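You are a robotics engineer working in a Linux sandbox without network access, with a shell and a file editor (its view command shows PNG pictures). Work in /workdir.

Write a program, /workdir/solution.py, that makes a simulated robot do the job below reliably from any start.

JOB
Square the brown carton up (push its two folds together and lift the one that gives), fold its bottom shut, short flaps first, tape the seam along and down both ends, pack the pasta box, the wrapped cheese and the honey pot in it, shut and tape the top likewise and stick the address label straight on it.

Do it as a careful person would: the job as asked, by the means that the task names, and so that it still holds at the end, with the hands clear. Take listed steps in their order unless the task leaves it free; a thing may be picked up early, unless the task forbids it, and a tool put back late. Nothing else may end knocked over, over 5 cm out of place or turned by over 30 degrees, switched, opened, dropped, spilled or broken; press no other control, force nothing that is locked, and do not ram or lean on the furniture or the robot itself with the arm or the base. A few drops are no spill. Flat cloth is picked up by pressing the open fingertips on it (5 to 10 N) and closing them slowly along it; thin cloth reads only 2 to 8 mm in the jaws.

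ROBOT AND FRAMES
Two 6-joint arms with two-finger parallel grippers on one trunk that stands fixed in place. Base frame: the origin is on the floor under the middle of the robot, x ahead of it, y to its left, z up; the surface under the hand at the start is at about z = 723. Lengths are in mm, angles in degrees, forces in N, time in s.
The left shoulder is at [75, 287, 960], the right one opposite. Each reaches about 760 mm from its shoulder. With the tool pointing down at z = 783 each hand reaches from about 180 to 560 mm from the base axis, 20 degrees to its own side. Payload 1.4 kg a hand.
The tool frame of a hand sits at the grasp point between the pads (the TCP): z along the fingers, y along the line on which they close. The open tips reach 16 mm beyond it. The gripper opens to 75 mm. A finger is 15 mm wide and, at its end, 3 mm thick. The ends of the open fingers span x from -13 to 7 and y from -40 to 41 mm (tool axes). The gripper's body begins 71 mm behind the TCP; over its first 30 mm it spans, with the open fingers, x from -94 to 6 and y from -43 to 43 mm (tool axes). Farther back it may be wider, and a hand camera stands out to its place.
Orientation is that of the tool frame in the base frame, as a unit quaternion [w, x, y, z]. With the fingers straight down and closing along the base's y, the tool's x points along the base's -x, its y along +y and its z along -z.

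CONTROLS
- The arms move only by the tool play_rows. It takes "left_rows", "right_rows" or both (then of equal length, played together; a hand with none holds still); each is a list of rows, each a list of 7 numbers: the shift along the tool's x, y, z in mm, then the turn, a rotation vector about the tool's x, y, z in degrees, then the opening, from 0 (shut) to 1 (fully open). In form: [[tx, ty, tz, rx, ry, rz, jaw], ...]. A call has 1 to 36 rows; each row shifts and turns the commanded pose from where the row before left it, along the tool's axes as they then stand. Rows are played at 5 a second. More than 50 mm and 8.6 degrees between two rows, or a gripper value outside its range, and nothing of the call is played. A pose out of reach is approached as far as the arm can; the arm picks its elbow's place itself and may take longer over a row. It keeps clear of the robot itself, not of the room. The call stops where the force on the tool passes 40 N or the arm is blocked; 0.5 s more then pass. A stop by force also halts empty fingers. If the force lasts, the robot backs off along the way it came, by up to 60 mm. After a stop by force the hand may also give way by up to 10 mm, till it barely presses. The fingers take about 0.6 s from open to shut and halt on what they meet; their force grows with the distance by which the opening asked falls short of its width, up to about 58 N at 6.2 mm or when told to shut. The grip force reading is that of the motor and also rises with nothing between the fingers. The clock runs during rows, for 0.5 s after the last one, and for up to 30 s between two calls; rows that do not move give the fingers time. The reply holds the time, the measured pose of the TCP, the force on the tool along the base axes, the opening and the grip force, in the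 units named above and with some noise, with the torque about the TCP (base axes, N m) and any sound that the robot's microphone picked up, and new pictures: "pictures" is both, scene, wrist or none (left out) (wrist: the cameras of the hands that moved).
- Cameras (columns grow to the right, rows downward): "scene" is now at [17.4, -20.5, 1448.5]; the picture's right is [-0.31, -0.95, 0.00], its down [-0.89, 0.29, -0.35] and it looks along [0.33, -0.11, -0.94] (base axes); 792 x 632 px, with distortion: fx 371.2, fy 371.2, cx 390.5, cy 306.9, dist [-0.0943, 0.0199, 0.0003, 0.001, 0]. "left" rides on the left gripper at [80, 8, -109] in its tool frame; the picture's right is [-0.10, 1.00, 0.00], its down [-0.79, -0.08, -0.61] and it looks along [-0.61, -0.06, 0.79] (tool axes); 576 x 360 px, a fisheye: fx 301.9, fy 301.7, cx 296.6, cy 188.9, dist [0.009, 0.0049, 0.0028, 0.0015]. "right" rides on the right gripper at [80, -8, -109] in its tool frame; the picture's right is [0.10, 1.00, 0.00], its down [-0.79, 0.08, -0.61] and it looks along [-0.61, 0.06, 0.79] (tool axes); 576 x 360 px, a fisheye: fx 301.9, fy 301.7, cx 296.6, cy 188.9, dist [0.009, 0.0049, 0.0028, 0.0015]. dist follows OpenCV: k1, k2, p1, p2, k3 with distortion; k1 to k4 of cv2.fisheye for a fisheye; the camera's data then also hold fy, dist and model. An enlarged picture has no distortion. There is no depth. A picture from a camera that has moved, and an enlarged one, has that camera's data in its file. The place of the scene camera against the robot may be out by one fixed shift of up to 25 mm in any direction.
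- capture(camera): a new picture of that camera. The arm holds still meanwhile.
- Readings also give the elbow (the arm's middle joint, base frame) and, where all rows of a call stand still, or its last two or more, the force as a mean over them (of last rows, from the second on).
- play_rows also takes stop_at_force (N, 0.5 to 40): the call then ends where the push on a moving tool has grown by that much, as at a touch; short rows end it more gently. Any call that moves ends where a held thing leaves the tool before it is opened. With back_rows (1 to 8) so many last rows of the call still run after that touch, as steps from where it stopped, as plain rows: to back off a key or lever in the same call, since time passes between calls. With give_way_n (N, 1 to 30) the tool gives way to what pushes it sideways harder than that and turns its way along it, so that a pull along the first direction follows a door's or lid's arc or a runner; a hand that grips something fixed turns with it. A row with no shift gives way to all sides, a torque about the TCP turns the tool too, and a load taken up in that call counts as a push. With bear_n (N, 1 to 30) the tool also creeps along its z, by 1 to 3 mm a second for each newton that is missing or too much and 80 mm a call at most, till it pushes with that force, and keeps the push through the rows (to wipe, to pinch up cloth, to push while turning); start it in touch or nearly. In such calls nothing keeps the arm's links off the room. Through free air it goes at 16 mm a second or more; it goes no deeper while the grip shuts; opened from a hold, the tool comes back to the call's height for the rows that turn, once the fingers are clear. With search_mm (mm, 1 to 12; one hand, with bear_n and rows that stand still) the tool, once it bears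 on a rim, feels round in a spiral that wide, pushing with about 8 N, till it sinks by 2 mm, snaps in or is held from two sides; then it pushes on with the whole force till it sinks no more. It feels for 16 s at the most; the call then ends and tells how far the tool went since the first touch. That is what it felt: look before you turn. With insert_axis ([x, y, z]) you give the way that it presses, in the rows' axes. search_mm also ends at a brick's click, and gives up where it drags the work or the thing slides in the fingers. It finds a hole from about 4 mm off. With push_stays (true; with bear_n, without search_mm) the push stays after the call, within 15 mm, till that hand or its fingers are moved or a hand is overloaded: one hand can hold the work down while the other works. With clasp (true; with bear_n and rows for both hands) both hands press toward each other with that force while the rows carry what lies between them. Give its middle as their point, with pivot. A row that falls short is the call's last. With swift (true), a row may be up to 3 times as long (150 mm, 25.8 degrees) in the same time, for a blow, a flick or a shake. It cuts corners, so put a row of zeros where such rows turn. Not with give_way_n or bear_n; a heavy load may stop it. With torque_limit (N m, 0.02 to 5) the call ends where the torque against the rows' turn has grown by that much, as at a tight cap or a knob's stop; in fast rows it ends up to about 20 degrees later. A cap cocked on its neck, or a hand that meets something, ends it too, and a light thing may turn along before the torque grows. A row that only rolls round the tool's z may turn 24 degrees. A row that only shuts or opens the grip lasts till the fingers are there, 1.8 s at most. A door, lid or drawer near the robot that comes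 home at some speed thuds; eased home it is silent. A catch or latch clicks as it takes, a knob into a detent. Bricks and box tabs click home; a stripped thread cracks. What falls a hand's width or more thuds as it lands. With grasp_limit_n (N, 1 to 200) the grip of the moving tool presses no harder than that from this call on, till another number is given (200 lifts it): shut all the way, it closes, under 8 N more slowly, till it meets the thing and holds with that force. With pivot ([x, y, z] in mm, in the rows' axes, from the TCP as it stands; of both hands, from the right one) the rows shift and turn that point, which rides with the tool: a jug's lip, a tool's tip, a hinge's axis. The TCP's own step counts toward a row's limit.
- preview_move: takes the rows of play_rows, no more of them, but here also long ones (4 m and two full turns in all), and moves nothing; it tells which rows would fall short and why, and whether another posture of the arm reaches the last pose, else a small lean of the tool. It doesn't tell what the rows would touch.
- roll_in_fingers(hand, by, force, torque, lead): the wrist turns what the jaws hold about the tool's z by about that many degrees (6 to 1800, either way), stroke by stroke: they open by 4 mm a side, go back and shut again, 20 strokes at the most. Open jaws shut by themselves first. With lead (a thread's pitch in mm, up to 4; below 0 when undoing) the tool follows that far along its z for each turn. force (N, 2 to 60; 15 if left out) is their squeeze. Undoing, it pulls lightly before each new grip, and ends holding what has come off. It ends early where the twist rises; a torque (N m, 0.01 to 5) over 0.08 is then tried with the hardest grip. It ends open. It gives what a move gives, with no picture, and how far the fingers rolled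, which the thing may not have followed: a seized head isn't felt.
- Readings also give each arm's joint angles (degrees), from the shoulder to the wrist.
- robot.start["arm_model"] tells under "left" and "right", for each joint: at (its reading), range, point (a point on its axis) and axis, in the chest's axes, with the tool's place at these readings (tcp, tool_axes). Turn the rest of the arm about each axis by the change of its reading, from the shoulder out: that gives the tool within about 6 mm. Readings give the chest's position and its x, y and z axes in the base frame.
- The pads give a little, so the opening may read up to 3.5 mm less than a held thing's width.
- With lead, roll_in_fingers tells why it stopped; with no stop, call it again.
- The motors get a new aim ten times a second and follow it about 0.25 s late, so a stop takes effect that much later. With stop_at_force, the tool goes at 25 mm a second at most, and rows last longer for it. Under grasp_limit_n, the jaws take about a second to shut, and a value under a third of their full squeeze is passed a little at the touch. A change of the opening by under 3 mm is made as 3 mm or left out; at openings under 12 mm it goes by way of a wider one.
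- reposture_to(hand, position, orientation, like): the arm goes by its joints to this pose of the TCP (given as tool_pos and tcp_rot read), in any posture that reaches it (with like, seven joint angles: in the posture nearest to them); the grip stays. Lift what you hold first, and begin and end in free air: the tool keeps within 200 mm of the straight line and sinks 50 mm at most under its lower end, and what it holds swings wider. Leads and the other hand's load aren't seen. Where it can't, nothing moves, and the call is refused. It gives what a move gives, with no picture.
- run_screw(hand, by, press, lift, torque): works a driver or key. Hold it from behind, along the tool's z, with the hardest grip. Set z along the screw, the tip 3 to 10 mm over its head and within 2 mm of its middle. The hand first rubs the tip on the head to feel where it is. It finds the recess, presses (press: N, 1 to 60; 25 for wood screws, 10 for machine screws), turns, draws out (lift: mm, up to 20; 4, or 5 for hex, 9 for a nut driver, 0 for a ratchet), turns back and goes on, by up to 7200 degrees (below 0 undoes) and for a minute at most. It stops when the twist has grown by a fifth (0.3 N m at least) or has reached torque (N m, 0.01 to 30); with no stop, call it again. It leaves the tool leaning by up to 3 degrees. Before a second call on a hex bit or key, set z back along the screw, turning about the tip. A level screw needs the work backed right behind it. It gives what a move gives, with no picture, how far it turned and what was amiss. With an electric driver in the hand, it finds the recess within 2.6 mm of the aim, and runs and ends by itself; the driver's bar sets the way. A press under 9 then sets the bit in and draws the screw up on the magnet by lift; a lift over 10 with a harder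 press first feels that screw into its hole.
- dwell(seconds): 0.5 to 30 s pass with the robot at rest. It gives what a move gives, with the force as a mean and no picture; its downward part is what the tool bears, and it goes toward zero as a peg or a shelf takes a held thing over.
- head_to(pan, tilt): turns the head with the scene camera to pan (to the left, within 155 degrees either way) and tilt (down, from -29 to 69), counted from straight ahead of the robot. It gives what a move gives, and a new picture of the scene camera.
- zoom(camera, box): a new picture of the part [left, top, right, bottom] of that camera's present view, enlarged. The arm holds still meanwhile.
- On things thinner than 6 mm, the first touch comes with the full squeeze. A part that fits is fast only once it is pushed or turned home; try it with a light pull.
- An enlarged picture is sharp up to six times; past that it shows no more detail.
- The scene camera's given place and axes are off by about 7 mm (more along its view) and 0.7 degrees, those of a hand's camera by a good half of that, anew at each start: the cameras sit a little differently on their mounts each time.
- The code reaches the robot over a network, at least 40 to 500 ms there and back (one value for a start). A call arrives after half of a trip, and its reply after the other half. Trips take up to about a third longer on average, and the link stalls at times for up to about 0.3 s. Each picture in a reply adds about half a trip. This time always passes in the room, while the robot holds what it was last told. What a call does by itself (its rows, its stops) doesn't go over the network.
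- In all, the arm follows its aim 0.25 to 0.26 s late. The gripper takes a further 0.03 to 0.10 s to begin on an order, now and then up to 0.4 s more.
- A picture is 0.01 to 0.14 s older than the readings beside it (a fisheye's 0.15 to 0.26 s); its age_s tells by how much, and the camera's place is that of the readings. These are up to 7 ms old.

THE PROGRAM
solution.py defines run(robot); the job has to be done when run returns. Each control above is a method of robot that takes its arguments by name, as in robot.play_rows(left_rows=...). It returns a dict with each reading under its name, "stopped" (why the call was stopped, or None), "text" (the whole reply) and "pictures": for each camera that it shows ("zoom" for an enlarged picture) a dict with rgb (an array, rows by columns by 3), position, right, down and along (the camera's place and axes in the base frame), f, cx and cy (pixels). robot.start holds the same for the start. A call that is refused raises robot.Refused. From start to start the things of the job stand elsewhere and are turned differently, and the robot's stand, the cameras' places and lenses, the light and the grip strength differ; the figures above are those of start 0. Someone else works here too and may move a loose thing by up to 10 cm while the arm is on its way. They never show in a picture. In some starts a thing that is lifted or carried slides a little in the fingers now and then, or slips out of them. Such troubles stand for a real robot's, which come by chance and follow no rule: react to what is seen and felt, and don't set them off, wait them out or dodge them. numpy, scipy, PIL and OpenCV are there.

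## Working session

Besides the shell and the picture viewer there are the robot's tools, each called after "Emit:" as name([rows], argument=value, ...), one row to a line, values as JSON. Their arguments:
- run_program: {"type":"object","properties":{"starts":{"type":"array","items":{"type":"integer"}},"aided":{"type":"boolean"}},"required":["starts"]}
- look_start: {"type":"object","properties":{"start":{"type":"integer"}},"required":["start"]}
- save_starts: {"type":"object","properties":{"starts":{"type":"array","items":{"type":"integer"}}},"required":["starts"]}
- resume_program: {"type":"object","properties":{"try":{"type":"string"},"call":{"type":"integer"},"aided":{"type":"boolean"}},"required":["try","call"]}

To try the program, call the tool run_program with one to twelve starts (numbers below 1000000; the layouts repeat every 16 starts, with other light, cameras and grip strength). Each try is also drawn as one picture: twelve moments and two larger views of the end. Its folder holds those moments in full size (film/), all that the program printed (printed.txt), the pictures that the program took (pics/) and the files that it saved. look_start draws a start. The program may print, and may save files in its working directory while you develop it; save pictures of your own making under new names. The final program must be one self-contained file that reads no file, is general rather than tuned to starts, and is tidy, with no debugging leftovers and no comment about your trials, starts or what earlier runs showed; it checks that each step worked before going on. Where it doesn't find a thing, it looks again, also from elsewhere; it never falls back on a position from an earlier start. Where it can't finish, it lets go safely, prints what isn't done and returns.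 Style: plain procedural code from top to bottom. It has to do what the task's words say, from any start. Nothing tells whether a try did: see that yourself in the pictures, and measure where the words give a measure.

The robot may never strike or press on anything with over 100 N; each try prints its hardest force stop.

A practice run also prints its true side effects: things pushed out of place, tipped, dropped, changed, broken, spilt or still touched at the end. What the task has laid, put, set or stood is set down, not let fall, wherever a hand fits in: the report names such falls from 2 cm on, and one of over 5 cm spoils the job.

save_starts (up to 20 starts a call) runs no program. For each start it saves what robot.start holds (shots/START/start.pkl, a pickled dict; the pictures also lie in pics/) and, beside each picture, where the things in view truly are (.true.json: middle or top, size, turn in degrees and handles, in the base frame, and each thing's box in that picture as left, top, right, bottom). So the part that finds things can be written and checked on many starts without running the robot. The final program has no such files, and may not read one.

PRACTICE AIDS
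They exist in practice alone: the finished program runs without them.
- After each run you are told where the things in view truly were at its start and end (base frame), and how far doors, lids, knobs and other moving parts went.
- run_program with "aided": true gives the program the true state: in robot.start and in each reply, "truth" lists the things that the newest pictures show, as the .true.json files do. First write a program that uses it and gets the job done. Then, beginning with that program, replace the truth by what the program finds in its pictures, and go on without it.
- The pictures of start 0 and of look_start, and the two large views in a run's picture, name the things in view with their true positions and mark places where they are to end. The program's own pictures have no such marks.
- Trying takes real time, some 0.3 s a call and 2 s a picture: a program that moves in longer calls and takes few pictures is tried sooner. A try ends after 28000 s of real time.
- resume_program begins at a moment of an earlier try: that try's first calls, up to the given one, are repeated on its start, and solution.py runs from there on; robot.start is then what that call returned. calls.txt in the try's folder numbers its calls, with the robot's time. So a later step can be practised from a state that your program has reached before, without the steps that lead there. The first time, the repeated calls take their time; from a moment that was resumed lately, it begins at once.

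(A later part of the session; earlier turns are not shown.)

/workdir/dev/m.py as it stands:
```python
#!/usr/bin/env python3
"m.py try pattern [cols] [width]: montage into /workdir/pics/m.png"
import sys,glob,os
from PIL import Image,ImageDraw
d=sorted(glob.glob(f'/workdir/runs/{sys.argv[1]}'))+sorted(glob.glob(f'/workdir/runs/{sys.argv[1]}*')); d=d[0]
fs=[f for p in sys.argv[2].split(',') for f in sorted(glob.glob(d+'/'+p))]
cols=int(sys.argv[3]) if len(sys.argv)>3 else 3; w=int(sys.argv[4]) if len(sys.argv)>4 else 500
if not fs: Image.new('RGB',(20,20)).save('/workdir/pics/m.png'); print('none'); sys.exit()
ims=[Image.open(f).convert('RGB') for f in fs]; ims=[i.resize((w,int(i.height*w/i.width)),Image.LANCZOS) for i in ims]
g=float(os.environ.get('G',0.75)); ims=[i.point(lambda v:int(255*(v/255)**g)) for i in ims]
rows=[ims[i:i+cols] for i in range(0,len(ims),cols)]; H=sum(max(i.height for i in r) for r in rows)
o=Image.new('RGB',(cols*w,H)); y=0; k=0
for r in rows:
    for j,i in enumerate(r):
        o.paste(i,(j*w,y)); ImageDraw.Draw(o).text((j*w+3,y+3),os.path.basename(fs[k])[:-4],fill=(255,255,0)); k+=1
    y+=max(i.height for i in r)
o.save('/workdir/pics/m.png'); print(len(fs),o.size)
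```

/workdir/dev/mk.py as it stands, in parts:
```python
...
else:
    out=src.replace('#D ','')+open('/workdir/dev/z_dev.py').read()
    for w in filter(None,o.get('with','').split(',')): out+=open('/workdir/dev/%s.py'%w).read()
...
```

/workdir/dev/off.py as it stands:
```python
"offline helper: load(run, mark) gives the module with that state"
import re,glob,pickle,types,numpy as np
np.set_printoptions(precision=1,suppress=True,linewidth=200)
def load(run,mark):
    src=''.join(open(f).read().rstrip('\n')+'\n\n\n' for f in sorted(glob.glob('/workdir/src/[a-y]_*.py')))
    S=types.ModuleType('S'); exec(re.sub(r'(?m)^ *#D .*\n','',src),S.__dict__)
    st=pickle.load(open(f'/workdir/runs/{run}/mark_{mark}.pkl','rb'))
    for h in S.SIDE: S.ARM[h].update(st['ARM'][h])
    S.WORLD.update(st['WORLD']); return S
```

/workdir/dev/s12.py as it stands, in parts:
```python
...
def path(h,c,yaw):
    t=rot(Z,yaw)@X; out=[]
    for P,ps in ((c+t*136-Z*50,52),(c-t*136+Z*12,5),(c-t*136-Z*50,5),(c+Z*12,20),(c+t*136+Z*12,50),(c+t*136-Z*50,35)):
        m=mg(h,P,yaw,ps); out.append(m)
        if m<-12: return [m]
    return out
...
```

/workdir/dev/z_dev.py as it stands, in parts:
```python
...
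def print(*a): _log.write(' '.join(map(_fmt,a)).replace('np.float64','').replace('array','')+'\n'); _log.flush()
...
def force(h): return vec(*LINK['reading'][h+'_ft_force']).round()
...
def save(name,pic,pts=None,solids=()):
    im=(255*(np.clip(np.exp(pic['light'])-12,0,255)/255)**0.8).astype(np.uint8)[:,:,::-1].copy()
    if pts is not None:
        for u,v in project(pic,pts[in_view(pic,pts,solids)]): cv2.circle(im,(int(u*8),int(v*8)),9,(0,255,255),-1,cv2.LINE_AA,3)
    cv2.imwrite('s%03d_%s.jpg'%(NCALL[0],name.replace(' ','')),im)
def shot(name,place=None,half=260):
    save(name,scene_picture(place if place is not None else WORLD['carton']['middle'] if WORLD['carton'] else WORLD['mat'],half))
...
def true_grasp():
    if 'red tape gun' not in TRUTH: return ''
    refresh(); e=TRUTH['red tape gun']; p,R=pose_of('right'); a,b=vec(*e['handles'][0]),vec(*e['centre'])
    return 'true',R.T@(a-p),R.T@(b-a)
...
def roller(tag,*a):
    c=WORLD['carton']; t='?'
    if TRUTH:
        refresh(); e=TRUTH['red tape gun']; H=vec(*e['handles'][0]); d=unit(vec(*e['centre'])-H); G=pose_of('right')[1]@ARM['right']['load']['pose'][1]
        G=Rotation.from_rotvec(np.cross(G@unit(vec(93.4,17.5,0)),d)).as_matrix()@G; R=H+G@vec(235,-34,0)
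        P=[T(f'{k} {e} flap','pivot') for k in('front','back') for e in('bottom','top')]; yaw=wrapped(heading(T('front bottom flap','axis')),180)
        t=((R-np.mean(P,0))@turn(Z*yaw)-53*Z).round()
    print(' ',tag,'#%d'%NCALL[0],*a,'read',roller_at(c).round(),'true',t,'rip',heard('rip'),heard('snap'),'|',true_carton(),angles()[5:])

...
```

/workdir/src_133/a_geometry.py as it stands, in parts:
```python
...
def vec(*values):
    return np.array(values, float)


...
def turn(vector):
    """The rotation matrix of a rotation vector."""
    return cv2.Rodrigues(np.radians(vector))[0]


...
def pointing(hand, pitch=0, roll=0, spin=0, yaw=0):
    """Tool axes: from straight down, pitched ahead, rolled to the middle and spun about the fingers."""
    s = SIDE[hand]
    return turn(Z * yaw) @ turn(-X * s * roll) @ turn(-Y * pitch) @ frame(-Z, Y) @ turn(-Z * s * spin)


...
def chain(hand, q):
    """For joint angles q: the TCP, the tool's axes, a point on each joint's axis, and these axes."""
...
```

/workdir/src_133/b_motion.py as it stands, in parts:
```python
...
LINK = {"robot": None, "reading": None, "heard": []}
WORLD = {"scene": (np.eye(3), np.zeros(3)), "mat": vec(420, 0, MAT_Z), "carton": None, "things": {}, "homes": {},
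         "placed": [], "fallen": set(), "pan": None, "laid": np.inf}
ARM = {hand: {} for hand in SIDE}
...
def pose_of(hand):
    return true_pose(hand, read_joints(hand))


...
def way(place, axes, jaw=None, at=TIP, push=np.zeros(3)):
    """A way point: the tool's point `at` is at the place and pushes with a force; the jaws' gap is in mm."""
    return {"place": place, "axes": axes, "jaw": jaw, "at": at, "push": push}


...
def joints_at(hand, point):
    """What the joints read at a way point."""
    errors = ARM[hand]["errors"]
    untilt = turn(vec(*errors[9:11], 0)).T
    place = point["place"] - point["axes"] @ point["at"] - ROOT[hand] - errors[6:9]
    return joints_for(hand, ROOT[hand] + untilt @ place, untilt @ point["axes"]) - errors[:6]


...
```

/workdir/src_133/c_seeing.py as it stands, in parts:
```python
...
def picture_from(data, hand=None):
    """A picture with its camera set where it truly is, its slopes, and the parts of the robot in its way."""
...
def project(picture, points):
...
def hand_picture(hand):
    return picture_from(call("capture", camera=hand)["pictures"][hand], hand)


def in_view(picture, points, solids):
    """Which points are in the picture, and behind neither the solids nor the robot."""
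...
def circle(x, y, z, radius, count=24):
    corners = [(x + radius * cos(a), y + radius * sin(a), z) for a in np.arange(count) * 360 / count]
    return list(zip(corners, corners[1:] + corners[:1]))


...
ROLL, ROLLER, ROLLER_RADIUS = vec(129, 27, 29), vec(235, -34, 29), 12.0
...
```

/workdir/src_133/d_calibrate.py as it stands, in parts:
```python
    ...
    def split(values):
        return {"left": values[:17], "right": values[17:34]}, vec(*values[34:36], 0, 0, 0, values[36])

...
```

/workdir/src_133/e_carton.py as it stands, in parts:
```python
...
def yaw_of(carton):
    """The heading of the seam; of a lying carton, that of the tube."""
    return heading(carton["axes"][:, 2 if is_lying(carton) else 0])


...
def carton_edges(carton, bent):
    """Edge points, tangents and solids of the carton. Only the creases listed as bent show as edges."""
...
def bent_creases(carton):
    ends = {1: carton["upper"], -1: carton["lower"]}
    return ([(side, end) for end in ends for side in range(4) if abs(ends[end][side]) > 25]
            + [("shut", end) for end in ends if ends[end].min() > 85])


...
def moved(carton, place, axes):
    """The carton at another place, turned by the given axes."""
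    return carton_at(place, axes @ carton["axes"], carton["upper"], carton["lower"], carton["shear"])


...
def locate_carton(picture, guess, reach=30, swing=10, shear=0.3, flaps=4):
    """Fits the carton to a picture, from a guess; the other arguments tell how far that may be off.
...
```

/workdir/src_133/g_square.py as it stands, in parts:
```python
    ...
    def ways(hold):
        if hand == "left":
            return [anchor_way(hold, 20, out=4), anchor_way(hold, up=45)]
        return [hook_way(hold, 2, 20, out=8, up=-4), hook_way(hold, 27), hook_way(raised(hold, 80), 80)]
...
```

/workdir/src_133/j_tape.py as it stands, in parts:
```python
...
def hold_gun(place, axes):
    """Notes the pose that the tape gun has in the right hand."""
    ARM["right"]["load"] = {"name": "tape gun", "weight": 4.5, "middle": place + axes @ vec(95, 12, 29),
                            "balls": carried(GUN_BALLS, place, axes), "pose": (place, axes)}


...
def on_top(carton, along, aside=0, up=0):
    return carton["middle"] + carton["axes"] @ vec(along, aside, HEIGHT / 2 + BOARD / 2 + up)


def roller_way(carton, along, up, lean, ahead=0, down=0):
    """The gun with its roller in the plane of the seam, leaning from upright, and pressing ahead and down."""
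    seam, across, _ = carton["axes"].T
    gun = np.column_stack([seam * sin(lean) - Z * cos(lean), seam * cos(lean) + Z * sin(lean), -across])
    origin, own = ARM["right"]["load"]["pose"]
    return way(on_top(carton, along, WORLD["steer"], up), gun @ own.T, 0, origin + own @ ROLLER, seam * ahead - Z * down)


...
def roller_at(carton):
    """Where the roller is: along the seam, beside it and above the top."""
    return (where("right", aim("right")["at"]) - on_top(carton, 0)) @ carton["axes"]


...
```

```bash
cd /workdir; python3 - <<'E'
s=open('dev/z_dev.py').read()
s=s.replace("""        t=((R-np.mean(P,0))@turn(Z*yaw)-53*Z).round()
    print(' ',tag,'#%d'%NCALL[0],*a,'read',roller_at(c).round(),'true',t,""","""        t=((R-np.mean(P,0))@turn(Z*yaw)-53*Z).round(); t='%s L%.0f'%(t,np.degrees(np.arccos(-G[2,0])))
    print(' ',tag,'#%d'%NCALL[0],*a,'read',roller_at(c).round(),'L%.0f'%np.degrees(np.arccos(-(pose_of('right')[1]@ARM['right']['load']['pose'][1])[2,0])),'true',t,""")
open('dev/z_dev.py','w').write(s)
E
cat > dev/xp.py <<'E'

def x_probe():
    hold_gun(*WORLD['grasp']['pose']); o,own=WORLD['grasp']['pose']; ARM['right']['aim']={**ARM['right']['aim'],'at':o+own@ROLLER}
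    print(LINK['robot'].start['text'][:60],[l for l in LINK['robot'].start['text'].split('\n') if 'heard' in l or 'reach' in l or 'left the' in l],force('left'),force('right'))
    roller('probe'); print(true_grasp()); shot('probe',on_top(WORLD['carton'],-100),150); save('l',hand_picture('left')); save('r',hand_picture('right'))
E
python3 dev/mk.py from=136_start224:tape_bottom plan=x_probe with=xp
```

```text
136_start224 call 300
```

Emit:
resume_program(try="134_start224", call=266, aided=true)

```text
start 224: the program ran to its end; ended at 660 s after 7 calls; force stops 0; side effects: parcel front bottom is still touched; parcel gun is still touched; picture: runs/137_start224/film.png
truly, at the start (base frame, mm): brown carton middle [355.0, -35.0, 725.0], turned -90.0 degrees; pasta box middle [340.0, 210.0, 750.0], turned -87.0 degrees; brown carton inside top [310.0, -35.0, 806.0], turned -90.0 degrees; wrapped cheese middle [230.0, 200.0, 740.0], turned -147.0 degrees; honey pot middle [317.0, -559.0, 751.0], turned -86.0 degrees; address label middle [480.0, 200.0, 795.0], turned -90.0 degrees; brown carton back bottom flap middle [264.0, -195.0, 734.0], turned to 0.0 degrees (shut 90.0, open 0.0); brown carton back wall middle [355.0, -195.0, 734.0], turned to 178.0 degrees (shut 90.0, open 0.0); brown carton front bottom flap middle [264.0, -35.0, 725.0], turned to 0.0 degrees (shut 90.0, open 0.0); brown carton back top flap middle [446.0, -195.0, 734.0], turned to 0.0 degrees (shut 90.0, open 0.0); brown carton left bottom flap middle [268.0, 5.0, 731.0], turned to 0.0 degrees (shut 90.0, open 0.0); brown carton left wall middle [355.0, 5.0, 731.0], turned to 2.0 degrees (shut 90.0, open 0.0); brown carton front top flap middle [446.0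, -35.0, 725.0], turned to 0.0 degrees (shut 90.0, open 0.0); brown carton left top flap middle [442.0, 5.0, 731.0], turned to 0.0 degrees (shut 90.0, open 0.0); red tape gun middle [358.0, -420.0, 749.0], turned 0.0 degrees; label feeder middle [506.0, 200.0, 757.0], turned -90.0 degrees
truly, at the end (base frame, mm): brown carton middle [503.0, 60.0, 854.0], turned -168.0 degrees; pasta box middle [340.0, 210.0, 750.0], turned -87.0 degrees; brown carton inside top [520.0, -20.0, 899.0], turned -168.0 degrees; wrapped cheese middle [230.0, 200.0, 740.0], turned -147.0 degrees; honey pot middle [317.0, -559.0, 751.0], turned -86.0 degrees; address label middle [480.0, 200.0, 795.0], turned -90.0 degrees; brown carton front bottom flap middle [512.0, 20.0, 904.0], turned to 91.0 degrees (shut 90.0, open 0.0); brown carton back bottom flap middle [528.0, -61.0, 904.0], turned to 90.9 degrees (shut 90.0, open 0.0); red tape gun middle [297.0, -70.0, 1037.0], turned 1.0 degrees; brown carton left bottom flap middle [600.0, -3.0, 892.0], turned to 102.9 degrees (shut 90.0, open 0.0); brown carton right bottom flap middle [440.0, -37.0, 893.0], turned to 101.3 degrees (shut 90.0, open 0.0); brown carton back wall middle [537.0, -100.0, 854.0], turned to 90.3 degrees (shut 90.0, open 0.0); brown carton left wall middle [639.0, 5.0, 854.0], turned to 89.7 degrees (shut 90.0, open 0.0); brown carton right wall middle [401.0, -46.0, 854.0], turned to 89.7 degrees (shut 90.0, open 0.0); brown carton front top flap middle [502.0, 63.0, 763.0], turned to -3.6 degrees (shut 90.0, open 0.0); brown carton right top flap middle [401.0, -45.0, 767.0], turned to -0.0 degrees (shut 90.0, open 0.0)
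truly, parts that move: brown carton back bottom flap turns from 90 (shut) to 0 (open) degrees: 0 at the start, -3.8 to 91.1 on the way, 90.9 at the end; brown carton back wall turns from 90 (shut) to 0 (open) degrees: 178 at the start, 45 to 178 on the way, 90.3 at the end; brown carton front bottom flap turns from 90 (shut) to 0 (open) degrees: 0 at the start, 0 to 91 on the way, 91 at the end; brown carton back top flap turns from 90 (shut) to 0 (open) degrees: 0 at the start, 0 to 5.9 on the way, 5.9 at the end; brown carton left bottom flap turns from 90 (shut) to 0 (open) degrees: 0 at the start, -1.4 to 164.2 on the way, 102.9 at the end; brown carton left wall turns from 90 (shut) to 0 (open) degrees: 2 at the start, 2 to 135 on the way, 89.7 at the end; brown carton front top flap turns from 90 (shut) to 0 (open) degrees: 0 at the start, -4.1 to 3.6 on the way, -3.6 at the end; brown carton left top flap turns from 90 (shut) to 0 (open) degrees: 0 at the start, 0 to 0 on the way, 0 at the end
```

```bash
cd /workdir; cat runs/137*/log.txt | cut -c1-250; ls runs/137*/
```

```text
FROM tape_bottom 300
clock: 655.5
left_tool_pos: [518.9, -6.4, 920.5]
left_tcp_ro [] [-2.  3. 20.] [ 6. -2. -3.]
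  probe #301 read [-153.  -29.   -4.] L49 true [-157.  -22.   -1.] L49 rip 16 1 | [520. -20. 854.] yaw 12 90 B 103 101 91 91 T -0 0 -4 6
('true', ([ 47. ,  -0.9, -17.3]), ([-87.6,  17. ,  33. ]))
MARK x_probe 306 t 657 11:10
END
calls.txt
film
film.png
log.txt
mark_x_probe.pkl
pics
printed.txt
s303_probe.jpg
s304_l.jpg
s305_r.jpg
solution.py
```

```bash
cd /workdir; python3 dev/m.py 137_start224 's303*,s304*,s305*' 3 600; python3 - <<'E'
import cv2
im=cv2.imread('runs/137_start224/film.png'); print(im.shape)
E
```

```text
3 (1800, 478)
(1000, 1280, 3)
```

View /workdir/pics/m.png

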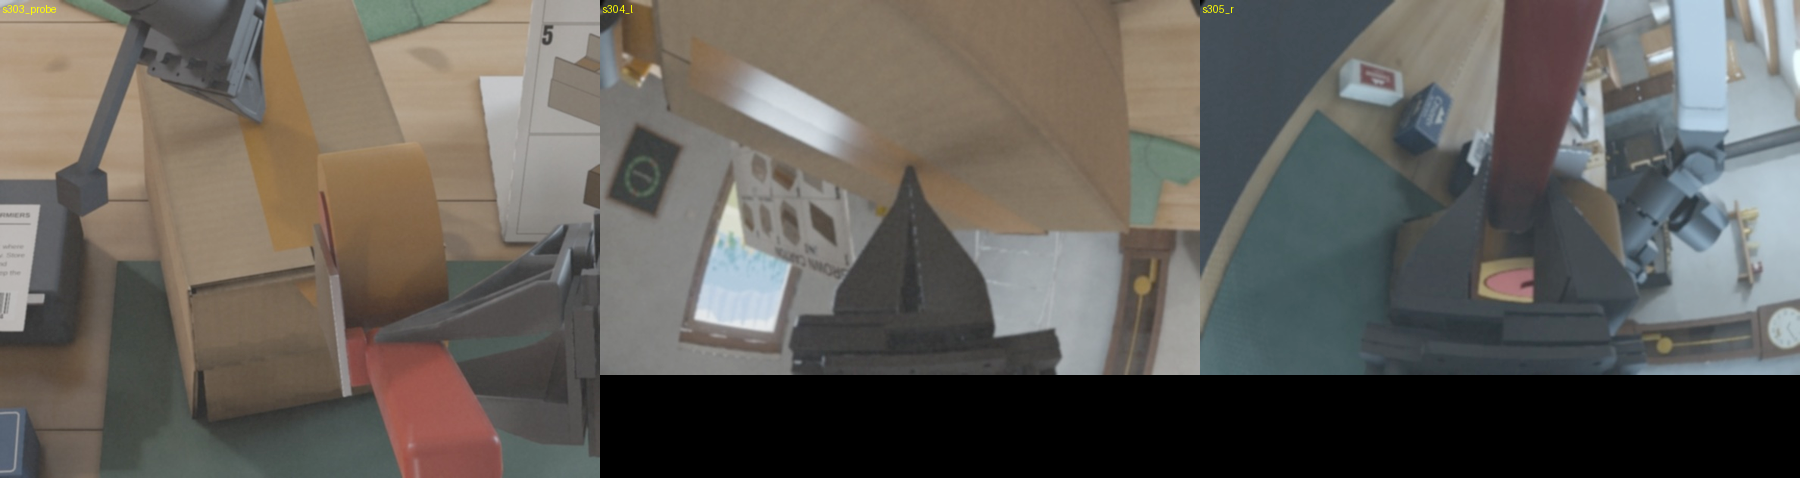

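```bash
cd /workdir; cat src/f_look.py; sed -n 1,215p src/c_seeing.py
```

```text
# ---------------------------------------------------------------- finding things

# Where a thing is looked for first, from the middle of the mat, how far round there, and at which turns.
ZONES = {"pasta box": (vec(-30, 420, 0), vec(290, 240), np.arange(-90, 90, 6)),
         "wrapped cheese": (vec(-30, 420, 0), vec(290, 240), np.arange(-90, 90, 6)),
         "label": (vec(170, 330, 0), vec(200, 200), np.arange(-44, 45, 4)),
         "honey pot": (vec(-50, -440, 0), vec(220, 200), np.zeros(1)),
         "tape gun": (vec(-90, -320, 0), vec(150, 150), np.arange(-45, 46, 3))}
# The other shapes and turns in which a thing is looked for, once it may have fallen.
TUMBLES = {"honey pot": [("lying pot", np.arange(-180, 0, 10)), ("lying pot", np.arange(0, 180, 10))],
           "tape gun": [("tape gun", np.arange(48, 315, 4))]}


def turn_head(pan):
    if WORLD["pan"] != pan:
        WORLD["pan"], WORLD["view"] = pan, picture_from(call("head_to", pan=pan, tilt=58)["pictures"]["scene"])


def locate_again(picture, thing, reach):
    turns = [0] if thing["shape"] == "honey pot" else thing["yaw"] + np.arange(-6, 7, 3)
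    return locate(picture, thing["shape"], thing["place"], reach, turns, 3, behind=carton_solids())


def close_picture(thing):
    points = placed(thing["shape"], thing["place"], thing["axes"])[0]
    middle = (points.min(0) + points.max(0)) / 2
    return scene_picture(middle, norm(points - middle).max() + 60)


def find_thing(name):
    """Finds a thing with the scene camera. If in doubt, it looks farther round, with the head turned."""
    offset, reach, yaws = ZONES[name]
    middle, found = WORLD["mat"] + offset, []
    forms = [(name, yaws)] + TUMBLES.get(name, []) * (name in WORLD["fallen"])
    park()
    for pan, more in ((0, 0), (round(heading(middle) / 2), 100), (round(heading(middle)), 40)):
        turn_head(pan)
        picture = scene_picture(middle, reach.max() + more + 110)
        roughs = [locate(picture, form, middle, reach + more, turns, 6) for form, turns in forms]
        found.append(max((locate_again(close_picture(rough), rough, 9) for rough in roughs), key=likeness))
        if likeness(found[-1]) > 0.8:
            break
    turn_head(0)
    thing = max(found, key=lambda one: likeness(one) + 0.1 * (one is found[0]))
    #D seen_thing(name, thing, len(found))
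    if likeness(thing) < 0.55:
        raise Trouble(f"the {name} is not to be seen")
    WORLD["things"][name] = thing
    return thing


def confirmed(hand, name):
    """Looks at a thing with the camera of the hand over it; gives nothing if it may have been moved meanwhile.

    That camera judges best where the thing lies to its right or left, so only this is taken over.
    If it fails twice at one place, the scene camera has found the thing there twice and is right.
    """
    thing, picture = WORLD["things"][name], hand_picture(hand)
    now = locate(picture, thing["shape"], thing["place"], 15, [thing["yaw"]], 3, behind=carton_solids())
    #D e = placed(now['shape'], now['place'], now['axes'], picture['eye']); save(name, picture, e[0], e[2]); refresh(); seen_thing(name, now, 0); print('     shift', now['place'] - thing['place'])
    if likeness(now) > 0.48 and now["share"] > 0.4 and norm(now["place"] - thing["place"]) < 14:
        sideways = picture["axes"][:, 0] * (1, 1, 0)
        return {**thing, "place": thing["place"] + sideways * np.clip(sideways @ (now["place"] - thing["place"]), -7, 7)}
    doubted, WORLD["doubted"] = WORLD.get("doubted", 0), thing["place"]
    return thing if norm(thing["place"] - doubted) < 4 else None


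def survey():
    for name in ZONES:
        find_thing(name)


def look_at_flat(near):
    """The flat carton, looked for close to where it lay and, if it is not there, farther round."""
    for reach, swing, step in ((12, 6, 4), (130, 45, 7)):
        flat = locate(scene_picture(near["place"], 270 + reach), "flat carton", near["place"], reach,
                      near["yaw"] + np.arange(-swing, swing + 1, 3), step, MAT_Z)
        #D print('  flat', flat['place'][:2], flat['yaw'], '%.2f %.2f' % (flat['share'], flat['colour']), flat['count'])
        if flat["share"] > 0.55:
            return flat
    raise Trouble("the flat carton is not to be seen")


def flipped(carton, place, yaw):
    """The carton standing with its other end up."""
    return carton_at(place, turn(Z * yaw), carton["lower"], carton["upper"], -carton["shear"])


def all_poses(carton):
    """The carton on each of its faces, at headings all round."""
    place, ends = carton["middle"], sorted((carton["upper"], carton["lower"]), key=sum, reverse=True)
    standing = [carton_at(place, turn(Z * yaw), *order) for order in (ends, ends[::-1]) for yaw in range(-25, 111, 45)]
    return standing + [carton_at(place, turn(Z * yaw) @ axes, *ends) for axes in (ON_SIDE, ON_END) for yaw in range(-135, 181, 45)]


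def credit(picture, carton):
    """How well a fitted carton suits the picture: its edges are met, and the mat does not show where its boards are."""
    points = np.array([middle + axes @ (half * (i, j, 0)) for middle, axes, half in boards(carton).values()
                       for i in (-0.5, 0.5) for j in (-0.5, 0.5)])
    return carton["share"] * min(1, np.mean(redness(picture, points) > WORLD["least red"]) / 0.7)


def look_at_carton(guess=None, shear=2, flaps=5, or_else=(), anyhow=False):
    """Parks the hands and finds the carton; shear and flaps tell how far the guess may be off in these.

    It may also be as in one of the guesses `or_else`, and with `anyhow` it may have tumbled into any pose.
    """
    def best(picture, guesses, reach, swing):
        found = [locate_carton(picture, one, reach, swing, shear, flaps) for one in guesses]
        return max(({**carton, "share": credit(picture, carton)} for carton in found), key=lambda carton: carton["share"])

    guess = WORLD["carton"] = guess or WORLD["carton"]
    park()
    picture = scene_picture(guess["middle"], 290)
    near, far = best(picture, [guess], 30, 10), best(picture, [guess, *or_else], 120, 25)
    carton = far if far["share"] > near["share"] + 0.04 * (norm(near["middle"] - guess["middle"]) < 25) else near
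    if carton["share"] < 0.5:
        poses = all_poses(guess) if anyhow else [moved(guess, guess["middle"], turn(Z * yaw)) for yaw in (0, -45, 45)]
        rough = best(scene_picture(guess["middle"], 480), poses, 240, 25)
        picture = scene_picture(rough["middle"], 290)
        far = best(picture, [rough], 10, 5)
        carton = far if far["share"] > carton["share"] + 0.08 else carton
    #D seen_carton(picture, guess, carton, near, far, shear, flaps)
    if carton["share"] < 0.38:
        raise Trouble("the carton is not as it should be")
    WORLD["carton"] = carton
    return carton


def look_at_top():
    """Finds the carton with its flaps folded; they may lie shut or stand ajar."""
    return look_at_carton({**WORLD["carton"], "upper": SHUT}, flaps=0, or_else=[{**WORLD["carton"], "upper": AJAR}])


def track_carton(guess):
    """Finds the carton close to a guess with the hands where they are; if they hide it, the guess stands."""
    now = locate_carton(scene_picture(guess["middle"], 290), guess, 20, 5, 0.3, 0)
    #D print('  track', '%.2f' % now['share'], now['count'], now['middle'] - guess['middle'], yaw_of(now) - yaw_of(guess), '|', now['middle'].round(), round(yaw_of(now)), true_carton())
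    WORLD["carton"] = now if now["count"] > 60 and now["share"] > 0.4 else guess
    return WORLD["carton"]


def check_place():
    """Makes sure that the carton has not left its place since it was found; the hands stay where they are."""
    carton = WORLD["carton"]
    picture = scene_picture(carton["middle"], 290)
    now = locate_carton(picture, carton, 5, 0, 0.3, 2)
    #D print('  still', '%.2f' % now['share'], now['count'], now['middle'] - carton['middle'])
    if now["count"] > 50 and (now["share"] < 0.6 * carton["share"] or norm(now["middle"] - carton["middle"]) > 9):
        WORLD["carton"] = locate_carton(picture, carton, 120, 25, 0.3, 2)
        raise Trouble("the carton is no longer where it was found")
# ---------------------------------------------------------------- pictures

def picture_from(data, hand=None):
    """A picture with its camera set where it truly is, its slopes, and the parts of the robot in its way."""
    eye, axes = vec(*data["position"]), np.column_stack([data["right"], data["down"], data["along"]])
    light = np.log(cv2.GaussianBlur(data["rgb"].astype(np.float32), (0, 0), 1.1) + 12)
    channels = np.dstack([light.mean(2), 2.5 * (light[..., 0] - light[..., 1]), 2 * (light[..., 1] - light[..., 2])])
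    balls = {h: body_balls(h, read_joints(h), read_gap(h), loaded=False) for h in SIDE}
    picture = {"light": light, "slopes": [cv2.Sobel(channels, cv2.CV_32F, 1 - k, k, scale=1 / 8) for k in (0, 1)],
               "size": vec(*light.shape[1::-1]), "focal": vec(data["f"], data.get("fy", data["f"])),
               "centre": vec(data["cx"], data["cy"]), "dist": data.get("dist"), "fisheye": data.get("model") == "fisheye"}
    if hand is None:
        picture.update(eye=WORLD["scene"][0] @ eye + WORLD["scene"][1], axes=WORLD["scene"][0] @ axes)
    else:
        place, tool = read_pose(hand)
        picture.update(hand=hand, joints=read_joints(hand), mount=(tool.T @ (eye - place), tool.T @ axes))
        picture["eye"], picture["axes"] = hand_camera(picture, ARM[hand]["errors"])
        balls[hand] = balls[hand][3:]
    return {**picture, "robot": np.vstack(list(balls.values()))}


def hand_camera(picture, errors):
    """Place and axes of a hand's camera; the last six errors are those of its mount."""
    place, tool = true_pose(picture["hand"], picture["joints"], errors)
    return place + tool @ (picture["mount"][0] + errors[11:14]), tool @ turn(errors[14:17]) @ picture["mount"][1]


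def project(picture, points):
    seen = (points - picture["eye"]) @ picture["axes"]
    flat, k = seen[..., :2], picture["dist"]
    if picture["fisheye"]:
        radius = norm(flat)[..., None] + 1e-9
        angle = np.arctan2(radius, seen[..., 2:])
        flat = flat / radius * angle * np.polyval([*k[::-1], 1], angle ** 2)
    else:
        flat = flat / np.maximum(seen[..., 2:], 1)
        if k is not None and len(k):
            flat = flat * np.polyval([k[1], k[0], 1], (flat ** 2).sum(-1, keepdims=True))
    return picture["centre"] + picture["focal"] * flat


def scene_picture(place, half):
    """An enlarged picture from the scene camera that reaches `half` mm to either side of a place."""
    whole = WORLD["view"]
    reach = np.minimum(half * whole["focal"][0] / ((place - whole["eye"]) @ whole["axes"][:, 2]), whole["size"] / 2 - 1)
    middle = np.clip(project(whole, place), reach, whole["size"] - reach)
    box = [int(v) for v in (*(middle - reach), *(middle + reach))]
    return picture_from(call("zoom", camera="scene", box=box)["pictures"]["zoom"])


def hand_picture(hand):
    return picture_from(call("capture", camera=hand)["pictures"][hand], hand)


def in_view(picture, points, solids):
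    """Which points are in the picture, and behind neither the solids nor the robot."""
    pixels, rays = project(picture, points), points - picture["eye"]
    seen = (pixels > 3).all(1) & (pixels < picture["size"] - 4).all(1) & (rays @ picture["axes"][:, 2] > 10)
    for middle, axes, half in solids:
        start, step, half = (picture["eye"] - middle) @ axes, rays @ axes + 1e-9, np.maximum(half - 0.8, 0.05)
        a, b = (-half - start) / step, (half - start) / step
        enter, leave = np.minimum(a, b).max(1), np.maximum(a, b).min(1)
        seen &= (enter >= leave) | (enter > 1 - 2 / norm(rays)) | (leave < 0)
    to_balls, length = picture["robot"][:, :3] - picture["eye"], norm(rays)[:, None]
    along = rays / length @ to_balls.T
    nearest = np.clip(along, 0, length)
    return seen & ((to_balls ** 2).sum(1) - 2 * nearest * along + nearest ** 2 > (picture["robot"][:, 3] + 3) ** 2).all(1)


def normals_in(picture, points, tangents):
    """The pixels of edge points, and the edges' normals there."""
    pixels = project(picture, points)
    run = project(picture, points + tangents) - pixels
    return pixels, run[:, ::-1] * (1, -1) / (norm(run)[:, None] + 1e-9)


def clearness(slope):
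    slope = np.maximum(slope, 0)
    return slope ** 2 / (slope ** 2 + 0.02 ** 2)


def edge_peaks(picture, pixels, normals, reach, count):
    """Offsets (px) and clearness of the clearest edges along the normals through the pixels."""
    steps, tangents = np.arange(-reach - 1, reach + 2), normals[:, ::-1] * (-1, 1)
    spots = pixels[:, None] + normals[:, None] * steps[:, None]
    gx, gy = (np.mean([cv2.remap(slope, (spots + side * tangents[:, None]).astype(np.float32), None, cv2.INTER_LINEAR)
                       for side in (-3, 0, 3)], 0) for slope in picture["slopes"])
    across, along = (norm(gx * d[:, 0, None, None] + gy * d[:, 1, None, None]) for d in (normals, tangents))
    before, here, after = across[:, :-2], across[:, 1:-1], across[:, 2:]
    height = np.where((here > before) & (here >= after), here - 1.5 * along[:, 1:-1], 0)
    offset = np.clip(steps[1:-1] + 0.5 * (before - after) / np.minimum(before - 2 * here + after, -1e-9), -reach, reach)
    best = np.argsort(-height, 1)[:, :count]
    return np.take_along_axis(offset, best, 1), clearness(np.take_along_axis(height, best, 1))


def fit(picture, model, guess, spread, tries=150):
    """Finds the values, within about `spread` of the guess, that lay a model's edges on those in the picture.

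    model(values) gives edge points, their tangents and the solids that may hide them. The result holds
    the values, their covariance, the count of points in view and the share of these that met an edge.
    """
    dice, eye = np.random.default_rng(0), np.eye(len(guess))
    found = np.zeros(len(guess))
    for stage, (widest, starts) in enumerate(((70, tries), (25, tries // 2), (6, 8), (4, 8))):
        values = guess + found * spread
        points, tangents, solids = model(values)
        seen = in_view(picture, points, solids)
        if seen.sum() < 8:
            return {"values": values, "covariance": np.diag(spread ** 2), "count": 0, "share": 0.0}
        pixels, normals = normals_in(picture, points[seen], tangents[seen])
        gain = np.column_stack([((project(picture, model(values + 0.01 * spread * e)[0][seen]) - pixels) * normals).sum(1)
                                for e in eye]) / 0.01
        reach = int(np.clip(2.2 * np.percentile(norm(gain), 75), 4, widest))
        offsets, clear = edge_peaks(picture, pixels, normals, reach, 7 if stage < 2 else 3)
        squares = (gain[:, :, None] * gain[:, None, :]).reshape(len(gain), -1)
        trials = dice.normal(size=(starts, len(guess)))
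        trials *= (1, dice.random(trials.shape) < 0.3, 0.05, 0.03)[stage]
        trials[0] = 0
        for blur in ((7, 7, 5, 5, 3.5, 3.5, 2.5, 2.5, 1.8, 1.8), (4, 3, 2.5, 2.5, 1.8, 1.8), (2.5, 1.8, 1.3, 1.3, 1.3))[min(stage, 2)]:
            weights = clear * np.exp(-0.5 * ((offsets - (trials @ gain.T)[..., None]) / blur) ** 2)
            targets, weights = offsets[np.arange(len(gain)), weights.argmax(2)], weights.max(2)
            best = (weights.sum(1) - ((trials + found) ** 2).sum(1)).argmax()
            firmness = (weights @ squares).reshape(-1, *eye.shape) / blur ** 2 + 2 * eye
            trials = np.linalg.solve(firmness, ((weights * targets) @ gain / blur ** 2 - 2 * found)[..., None])[..., 0]
        found = found + trials[best]
    return {"values": guess + found * spread, "covariance": np.linalg.inv(firmness[best]) * np.outer(spread, spread),
            "count": int(seen.sum()), "share": float(weights[best].mean())}


def edge_maps(picture, slack):
    """For eight directions, how clear an edge runs that way within `slack` pixels of each pixel."""
    gx, gy = picture["slopes"]
    xx, xy, yy = (cv2.blur((a * b).sum(2), (3, 3)) for a, b in ((gx, gx), (gx, gy), (gy, gy)))
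    maps = []
    for angle in np.arange(8) * 22.5:
        across = np.maximum(xx * cos(angle) ** 2 + xy * sin(2 * angle) + yy * sin(angle) ** 2, 0)
        clear = clearness(np.sqrt(across) - 2.5 * np.sqrt(np.maximum(xx + yy - across, 0))).astype(np.float32)
        maps.append(cv2.GaussianBlur(cv2.dilate(clear, np.ones((slack + 1,) * 2)), (0, 0), 0.4 * slack + 0.3))
    return np.array(maps)


def direction_of(normals):
    return np.round(heading(normals.T) / 22.5).astype(int) % 8


def pixel_values(picture, layers, layer, points):
    """The values of the given layers at the points' pixels; NaN outside the picture."""
    pixels = project(picture, points) + 0.5
    inside = ((pixels > 0) & (pixels < picture["size"])).all(-1)
    pixels = (pixels * inside[..., None]).astype(int)
    return np.where(inside, layers[layer, pixels[..., 1], pixels[..., 0]], np.nan)


def mean_seen(values, unseen):
    return np.nan_to_num(values, nan=unseen).mean(-1)


def colour_contrast(picture, colour, inside, outside):
    """How far, from 0 to 1, the points inside have more of a colour than those outside."""
    layer = (picture["light"] @ colour)[None]
    more = pixel_values(picture, layer, 0, inside) - pixel_values(picture, layer, 0, outside)
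    return mean_seen(np.clip(more, -0.5, 1), 0)


def redness(picture, points):
    return pixel_values(picture, (picture["light"] @ (X - Y))[None], 0, points)


def search(picture, model, middle, reach, yaws, step, paint=None, count=4):
    """The places and turns, within `reach` of the middle, at which a model suits the picture best.

    model(x, y, yaw) gives edges as for fit, and paint(x, y, yaw) what colour_contrast takes.
    """
    xs, ys = (np.arange(-(r // step), r // step + 1) * step for r in np.broadcast_to(reach, 2))
    shifts = np.array([(x, y, 0) for x in xs for y in ys], float)[:, None]
    maps = edge_maps(picture, int(step * picture["focal"][0] / norm(vec(*middle[:2], MAT_Z) - picture["eye"])) + 1)
    scores = []
    for yaw in yaws:
        points, tangents, solids = model(*middle[:2], yaw)
        seen = in_view({**picture, "robot": picture["robot"][:0], "centre": picture["centre"] + 5e3,
                        "size": picture["size"] + 1e4}, points, solids)
        points, tangents = points[seen], tangents[seen]
        direction = direction_of(normals_in(picture, points, tangents)[1])
        scores.append(mean_seen(pixel_values(picture, maps, direction, points + shifts), 0.1))
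        if paint:
            colour, inside, outside = paint(*middle[:2], yaw)
            scores[-1] += 0.4 * colour_contrast(picture, colour, inside + shifts, outside + shifts)
    scores, spots = np.array(scores), []
    for _ in range(count):
        k, i = np.unravel_index(scores.argmax(), scores.shape)
        spots.append(vec(*(middle[:2] + shifts[i, 0, :2]), yaws[k]))
        scores[np.ix_(np.abs(np.array(yaws) - yaws[k]) < 12, norm(shifts[:, 0] - shifts[i, 0]) < 3.5 * step)] = -9
    return spots


# ---------------------------------------------------------------- shapes

def lines(ends, spacing=9):
    """Points and tangents spread along lines."""
    points, tangents = [], []
    for a, b in np.array(ends, float):
        count = max(1, round(norm(b - a) / spacing))
        points += [a + (b - a) * (k + 0.5) / count for k in range(count)]
        tangents += [unit(b - a)] * count
    return np.array(points), np.array(tangents)


def rectangle(a, b, z, x=0):
    corners = [(x - a, -b, z), (x + a, -b, z), (x + a, b, z), (x - a, b, z)]
    return list(zip(corners, corners[1:] + corners[:1]))


def circle(x, y, z, radius, count=24):
    corners = [(x + radius * cos(a), y + radius * sin(a), z) for a in np.arange(count) * 360 / count]
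    return list(zip(corners, corners[1:] + corners[:1]))
```

```bash
cd /workdir; cat src/e_carton.py; ls runs/134_start224/pics | grep -E '^(2[4-9]|3[0-4]|5[5-9]|6[0-9])' | grep png | tr '\n' ' '; cat runs/134_start224/pics/252_zoom.json
```

```text
# ---------------------------------------------------------------- the carton

LENGTH, WIDTH, HEIGHT, FLAP, BOARD, TAPE = 244.0, 164.0, 102.0, 80.5, 4.0, 48.0
FAR, NEAR, LEFT, RIGHT = range(4)
SHUT, AJAR = vec(92, 92, 90, 90), vec(92, 92, 52, 52)
ON_SIDE, ON_END = np.column_stack([Y, Z, X]), np.column_stack([-Z, Y, X])


def carton_at(place, axes, upper=(0, 0, 0, 0), lower=(0, 0, 0, 0), shear=0.0):
    """A carton that rests on the mat. Its own x runs along the seam and its z along the tube.

    Flaps are listed as far, near (the short ones), left and right; 0 is upright and 90 shut.
    """
    carton = {"middle": vec(*place[:2], 0), "axes": axes, "shear": shear, "upper": vec(*upper), "lower": vec(*lower)}
    lowest = min(middle[2] - np.abs(own[2]) @ half for middle, own, half in boards(carton).values())
    carton["middle"][2] = MAT_Z - lowest
    return carton


def yaw_of(carton):
    """The heading of the seam; of a lying carton, that of the tube."""
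    return heading(carton["axes"][:, 2 if is_lying(carton) else 0])


def is_lying(carton):
    return carton["axes"][2, 2] < 0.7


def is_shut(carton):
    return carton["upper"].min() > 85


def wall(carton, side):
    """A wall's middle, its inward normal, its direction and its half length."""
    along, across, _ = carton["axes"].T
    slant = sin(carton["shear"]) * along + cos(carton["shear"]) * across
    s = 1 if side in (FAR, LEFT) else -1
    if side in (FAR, NEAR):
        normal = cos(carton["shear"]) * along - sin(carton["shear"]) * across
        return carton["middle"] + s * LENGTH / 2 * along, -s * normal, slant, WIDTH / 2
    return carton["middle"] + s * WIDTH / 2 * slant, -s * across, along, LENGTH / 2


def hinge(carton, side, end=1):
    """The middle of a flap's crease; end is 1 for the upper flaps and -1 for the lower."""
    return wall(carton, side)[0] + end * carton["axes"][:, 2] * (HEIGHT / 2 - (4 if side in (FAR, NEAR) else 0))


def boards(carton):
    """The walls and flaps as solids, under (side, 0) and (side, end)."""
    solids, up = {}, carton["axes"][:, 2]
    for side in range(4):
        middle, inward, along, half = wall(carton, side)
        solids[side, 0] = middle, np.column_stack([up, along, inward]), vec(HEIGHT / 2 - (4 if side in (FAR, NEAR) else 0), half, BOARD / 2)
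        for end, angle in ((1, carton["upper"][side]), (-1, carton["lower"][side])):
            out, face = end * up * cos(angle) + inward * sin(angle), inward * cos(angle) - end * up * sin(angle)
            solids[side, end] = (hinge(carton, side, end) + out * FLAP / 2, np.column_stack([out, along, face]),
                                 vec(FLAP / 2, half - 5, BOARD / 2))
    return solids


# Edge points in a board's own axes, as parts of its half sizes, with the axis that each edge runs along.
FLAP_RIM = [(x, y, 0) for x in np.linspace(-0.7, 0.85, 7) for y in (-1, 1)]
FLAP_EDGES = {count: np.array(FLAP_RIM + [(1, y, 1) for y in np.linspace(-0.93, 0.93, count)]) for count in (15, 22)}
CREASE_EDGES = {count: np.array([(-1, y, 1) for y in np.linspace(-0.93, 0.93, count)]) for count in (15, 22)}
CORNER_EDGES = np.array([(x, y * 1.008, 0) for x in np.linspace(-0.85, 0.85, 9) for y in (-1, 1)])


def board_edges(solid, marks):
    middle, axes, half = solid
    return middle + (marks[:, :2] * half[:2]) @ axes[:, :2].T, axes.T[marks[:, 2].astype(int)]


def shut_edges(carton, end):
    """The outline of a shut top or bottom, and the edges of the tape on the top as far as it is laid."""
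    a, b, z = (LENGTH + BOARD) / 2, (WIDTH + BOARD) / 2, end * HEIGHT / 2
    edges = [((-a, s * b, z), (a, s * b, z)) for s in (-1, 1)] + [((s * a, -b, z - 3 * end), (s * a, b, z - 3 * end)) for s in (-1, 1)]
    if end == 1 and not is_lying(carton):
        edges += [((7 - a, s * 28, z + 2), (7 - a, s * 78, z + 2)) for s in (-1, 1)]
        edges += [((WORLD["laid"], s * TAPE / 2, z + 2.5), (a, s * TAPE / 2, z + 2.5)) for s in (-1, 1) if WORLD["laid"] < a]
    axes = np.column_stack([carton["axes"][:, 0], wall(carton, FAR)[2], carton["axes"][:, 2]])
    points, tangents = lines(edges, 10)
    return carton["middle"] + points @ axes.T, tangents @ axes.T


def carton_edges(carton, bent):
    """Edge points, tangents and solids of the carton. Only the creases listed as bent show as edges."""
    solids, shut = boards(carton), [end for end in (-1, 1) if ("shut", end) in bent]
    edges = [shut_edges(carton, end) for end in shut]
    for (side, end), solid in solids.items():
        count = 15 if side in (FAR, NEAR) else 22
        if end and end not in shut:
            edges += [board_edges(solid, FLAP_EDGES[count])] + [board_edges(solid, CREASE_EDGES[count])] * ((side, end) in bent)
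        if not end and side in (LEFT, RIGHT):
            edges.append(board_edges(solid, CORNER_EDGES))
    return np.vstack([e[0] for e in edges]), np.vstack([e[1] for e in edges]), list(solids.values())


def bent_creases(carton):
    ends = {1: carton["upper"], -1: carton["lower"]}
    return ([(side, end) for end in ends for side in range(4) if abs(ends[end][side]) > 25]
            + [("shut", end) for end in ends if ends[end].min() > 85])


def varied(carton, x, y, yaw=0, shear=0, upper=0):
    return carton_at(vec(x, y), turn(Z * yaw) @ carton["axes"], carton["upper"] + upper, carton["lower"], carton["shear"] + shear)


def moved(carton, place, axes):
    """The carton at another place, turned by the given axes."""
    return carton_at(place, axes @ carton["axes"], carton["upper"], carton["lower"], carton["shear"])


def best_flap_angle(picture, maps, carton, side, usual, leeway):
    """The angle at which an upper flap's edges are seen best; seen edge on, they cannot be told from its crease."""
    marks, scores = FLAP_EDGES[15 if side in (FAR, NEAR) else 22], {}
    for angle in np.arange(usual - 2.5 * leeway, usual + 2.5 * leeway, 2.0):
        upper = carton["upper"].copy()
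        upper[side] = angle
        solids = boards({**carton, "upper": upper})
        points, tangents = board_edges(solids[side, 1], marks)
        seen = in_view(picture, points, solids.values())
        clear = pixel_values(picture, maps, direction_of(normals_in(picture, points, tangents)[1]), points)
        middle, axes, _ = solids[side, 1]
        facing = min(1, 0.3 + 3 * abs(unit(middle - picture["eye"]) @ axes[:, 2]))
        scores[angle] = facing * (clear[seen] - 0.3).sum() - 0.7 * ((angle - usual) / leeway) ** 2
    return max(scores, key=scores.get)


def locate_carton(picture, guess, reach=30, swing=10, shear=0.3, flaps=4):
    """Fits the carton to a picture, from a guess; the other arguments tell how far that may be off.

    A lying carton shows its lower flaps and its whole height, so these get some slack, too.
    """
    def model(values):
        carton, (rise, *lower) = varied(guess, *values[:4], values[4:8]), values[8:] if slack else np.zeros(5)
        return carton_edges({**carton, "middle": carton["middle"] + rise * Z, "lower": carton["lower"] + lower}, bent)

    flaps, bent, found = np.broadcast_to(flaps, 4) + 0.1, bent_creases(guess), []
    maps, slack = edge_maps(picture, 2), [3] * 5 * int(is_lying(guess))
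    yaws, step = np.arange(-(swing // 2.5), swing // 2.5 + 1) * 2.5, max(5, reach / 24)
    for spot in search(picture, lambda *v: carton_edges(varied(guess, *v), bent), guess["middle"], reach, yaws, step, count=2):
        values = vec(*spot, *np.zeros(5 + len(slack)))
        for spread in (vec(5, 5, 2, shear, *np.minimum(flaps, 8), *slack), vec(2, 2, 1, min(shear, 2), *np.minimum(flaps, 3), *slack)):
            result = fit(picture, model, values, spread, 60)
            values = result["values"]
            carton = varied(guess, *values[:4], values[4:8])
            for side in np.flatnonzero((flaps > 5) & (spread[0] > 2)):
                carton["upper"][side] = best_flap_angle(picture, maps, carton, side, guess["upper"][side], flaps[side])
                values[4 + side] = carton["upper"][side] - guess["upper"][side]
        found.append({**carton, "share": result["share"], "count": result["count"]})
    return max(found, key=lambda carton: carton["share"])


240_zoom.png 244_zoom.png 249_right.png 261_right.png 282_zoom.png 290_right.png 291_zoom.png 328_zoom.png 329_zoom.png 330_zoom.png 331_zoom.png 333_right.png 339_right.png 341_right.png 343_zoom.png 346_right.png 556_zoom.png 571_zoom.png 572_zoom.png 573_zoom.png 575_right.png 580_right.png 582_right.png 584_zoom.png 589_zoom.png 592_right.png 613_zoom.png 622_right.png 623_zoom.png 650_zoom.png 651_zoom.png 652_zoom.png 653_zoom.png 655_right.png 661_right.png 663_right.png 665_zoom.png 668_right.png 680_right.png 681_zoom.png cat: runs/134_start224/pics/252_zoom.json: No such file or directory
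```

```bash
cd /workdir; cat > dev/pn.py <<'E'
"pn.py run: maps call numbers to picture files"
import glob,os
def pictures(run):
    calls=[(int(l.split()[0]),l.split()[3]) for l in open(f'/workdir/runs/{run}/calls.txt') if l[0].isdigit()]
    c=[n for n,k in calls if k in('zoom','capture','head_to')]
    p=sorted(f for f in glob.glob(f'/workdir/runs/{run}/pics/*.png') if not os.path.basename(f).startswith('000'))
    return dict(zip(c,p)),len(c),len(p)
if __name__=='__main__':
    import sys; d,a,b=pictures(sys.argv[1]); print(a,b); print({k:os.path.basename(v) for k,v in d.items() if any(int(x.split('-')[0])<=k<=int(x.split('-')[1]) for x in sys.argv[2:])})
E
python3 dev/pn.py 134_start224 240-345 555-693
```

```text
144 144
{243: '282_zoom.png', 251: '290_right.png', 252: '291_zoom.png', 287: '328_zoom.png', 288: '329_zoom.png', 289: '330_zoom.png', 290: '331_zoom.png', 292: '333_right.png', 297: '339_right.png', 299: '341_right.png', 301: '343_zoom.png', 304: '346_right.png', 316: '359_right.png', 317: '360_zoom.png', 560: '613_zoom.png', 568: '622_right.png', 569: '623_zoom.png', 596: '650_zoom.png', 597: '651_zoom.png', 598: '652_zoom.png', 599: '653_zoom.png', 601: '655_right.png', 606: '661_right.png', 608: '663_right.png', 610: '665_zoom.png', 613: '668_right.png', 625: '680_right.png', 626: '681_zoom.png', 654: '710_zoom.png', 655: '711_zoom.png', 656: '712_zoom.png', 657: '713_zoom.png', 659: '715_zoom.png', 669: '725_zoom.png', 692: '749_zoom.png', 693: '750_zoom.png'}
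```

```bash
cd /workdir; cat >> dev/off.py <<'E'
import json,cv2
from scipy.spatial.transform import Rotation
def fake(S,**ways):
    r={}
    for h,w in ways.items():
        p,R=S.chain(h,S.joints_at(h,w))[:2]; r[h+'_tool_pos']=list(p); r[h+'_tcp_rot']=list(np.roll(Rotation.from_matrix(R).as_quat(),1)); r[h+'_finger_gap']=w['jaw'] or 0
    S.LINK['reading']=r
def pic(S,f,hand=None):
    d=json.load(open(f[:-4]+'.json')); d['rgb']=cv2.imread(f)[:,:,::-1].copy(); return S.picture_from(d,hand),d['rgb'][:,:,::-1].copy()
def draw(S,im,p,c,col=(0,255,255)):
    e=S.carton_edges(c,S.bent_creases(c))
    for u,v in S.project(p,e[0][S.in_view(p,e[0],e[2])]): cv2.circle(im,(int(u*8),int(v*8)),10,col,-1,cv2.LINE_AA,3)
E
cat > /tmp/t2.py <<'E'
import sys; sys.path.insert(0,'/workdir/dev')
from off import *
ims=[]
for mark,n in (('tape_bottom',291),('tape_bottom',360),('tape_top',623),('tape_top',681)):
    S=load('136_start224',mark); S.hold_gun(*S.WORLD['grasp']['pose']); c=S.WORLD['carton']; S.WORLD['steer']=0; S.WORLD['laid']=-70
    fake(S,right=S.roller_way(c,-90,12,55),left=S.way(S.on_top(c,10,6),S.pointing('left',15,35,-45,S.yaw_of(c)),0))
    p,im=pic(S,f'/workdir/runs/134_start224/pics/{n}_zoom.png')
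    for d in ((0,0),(5,5),(-5,5),(5,-5),(-5,-5)):
        g=S.moved(c,c['middle']+S.vec(*d,0),np.eye(3))
        now=S.locate_carton(p,g,20,5,0.3,0); print(n,g['middle'],round(S.yaw_of(g),1),'->',now['middle'],round(S.yaw_of(now),1),'%.2f'%now['share'],now['count'])
        if d==(0,0): draw(S,im,p,now)
    ims.append(cv2.resize(im,(560,560)))
cv2.imwrite('/workdir/pics/m.png',np.vstack([np.hstack(ims[:2]),np.hstack(ims[2:])]))
E
python3 /tmp/t2.py
```

```text
291 [521.8 -16.4 854.5] 11.1 -> [524.4 -16.3 854.5] 12.0 0.49 124
291 [526.8 -11.4 854.5] 11.1 -> [524.4 -16.3 854.5] 12.0 0.49 124
291 [516.8 -11.4 854.5] 11.1 -> [524.4 -16.3 854.5] 12.0 0.49 124
291 [526.8 -21.4 854.5] 11.1 -> [524.4 -16.3 854.5] 12.0 0.49 124
291 [516.8 -21.4 854.5] 11.1 -> [524.4 -16.3 854.5] 12.0 0.49 124
360 [521.8 -16.4 854.5] 11.1 -> [524.7 -16.6 854.5] 12.0 0.52 124
360 [526.8 -11.4 854.5] 11.1 -> [524.7 -16.6 854.5] 12.0 0.52 124
360 [516.8 -11.4 854.5] 11.1 -> [524.7 -16.6 854.5] 12.0 0.52 124
360 [526.8 -21.4 854.5] 11.1 -> [524.7 -16.6 854.5] 12.0 0.52 124
360 [516.8 -21.4 854.5] 11.1 -> [524.7 -16.6 854.5] 12.0 0.52 124
623 [512.9  -1.5 776. ] 14.1 -> [527.6   4.3 776. ] 13.7 0.49 137
623 [517.9   3.5 776. ] 14.1 -> [527.6   4.3 776. ] 13.7 0.49 137
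623 [507.9   3.5 776. ] 14.1 -> [527.6   4.3 776. ] 13.7 0.49 137
623 [517.9  -6.5 776. ] 14.1 -> [527.6   4.3 776. ] 13.7 0.49 137
623 [507.9  -6.5 776. ] 14.1 -> [527.6   4.3 776. ] 13.7 0.49 137
681 [512.9  -1.5 776. ] 14.1 -> [527.7   4.2 776. ] 13.8 0.52 137
681 [517.9   3.5 776. ] 14.1 -> [527.7   4.2 776. ] 13.8 0.52 137
681 [507.9   3.5 776. ] 14.1 -> [527.7   4.2 776. ] 13.8 0.52 137
681 [517.9  -6.5 776. ] 14.1 -> [527.7   4.2 776. ] 13.8 0.52 137
681 [507.9  -6.5 776. ] 14.1 -> [527.7   4.2 776. ] 13.8 0.52 137
```

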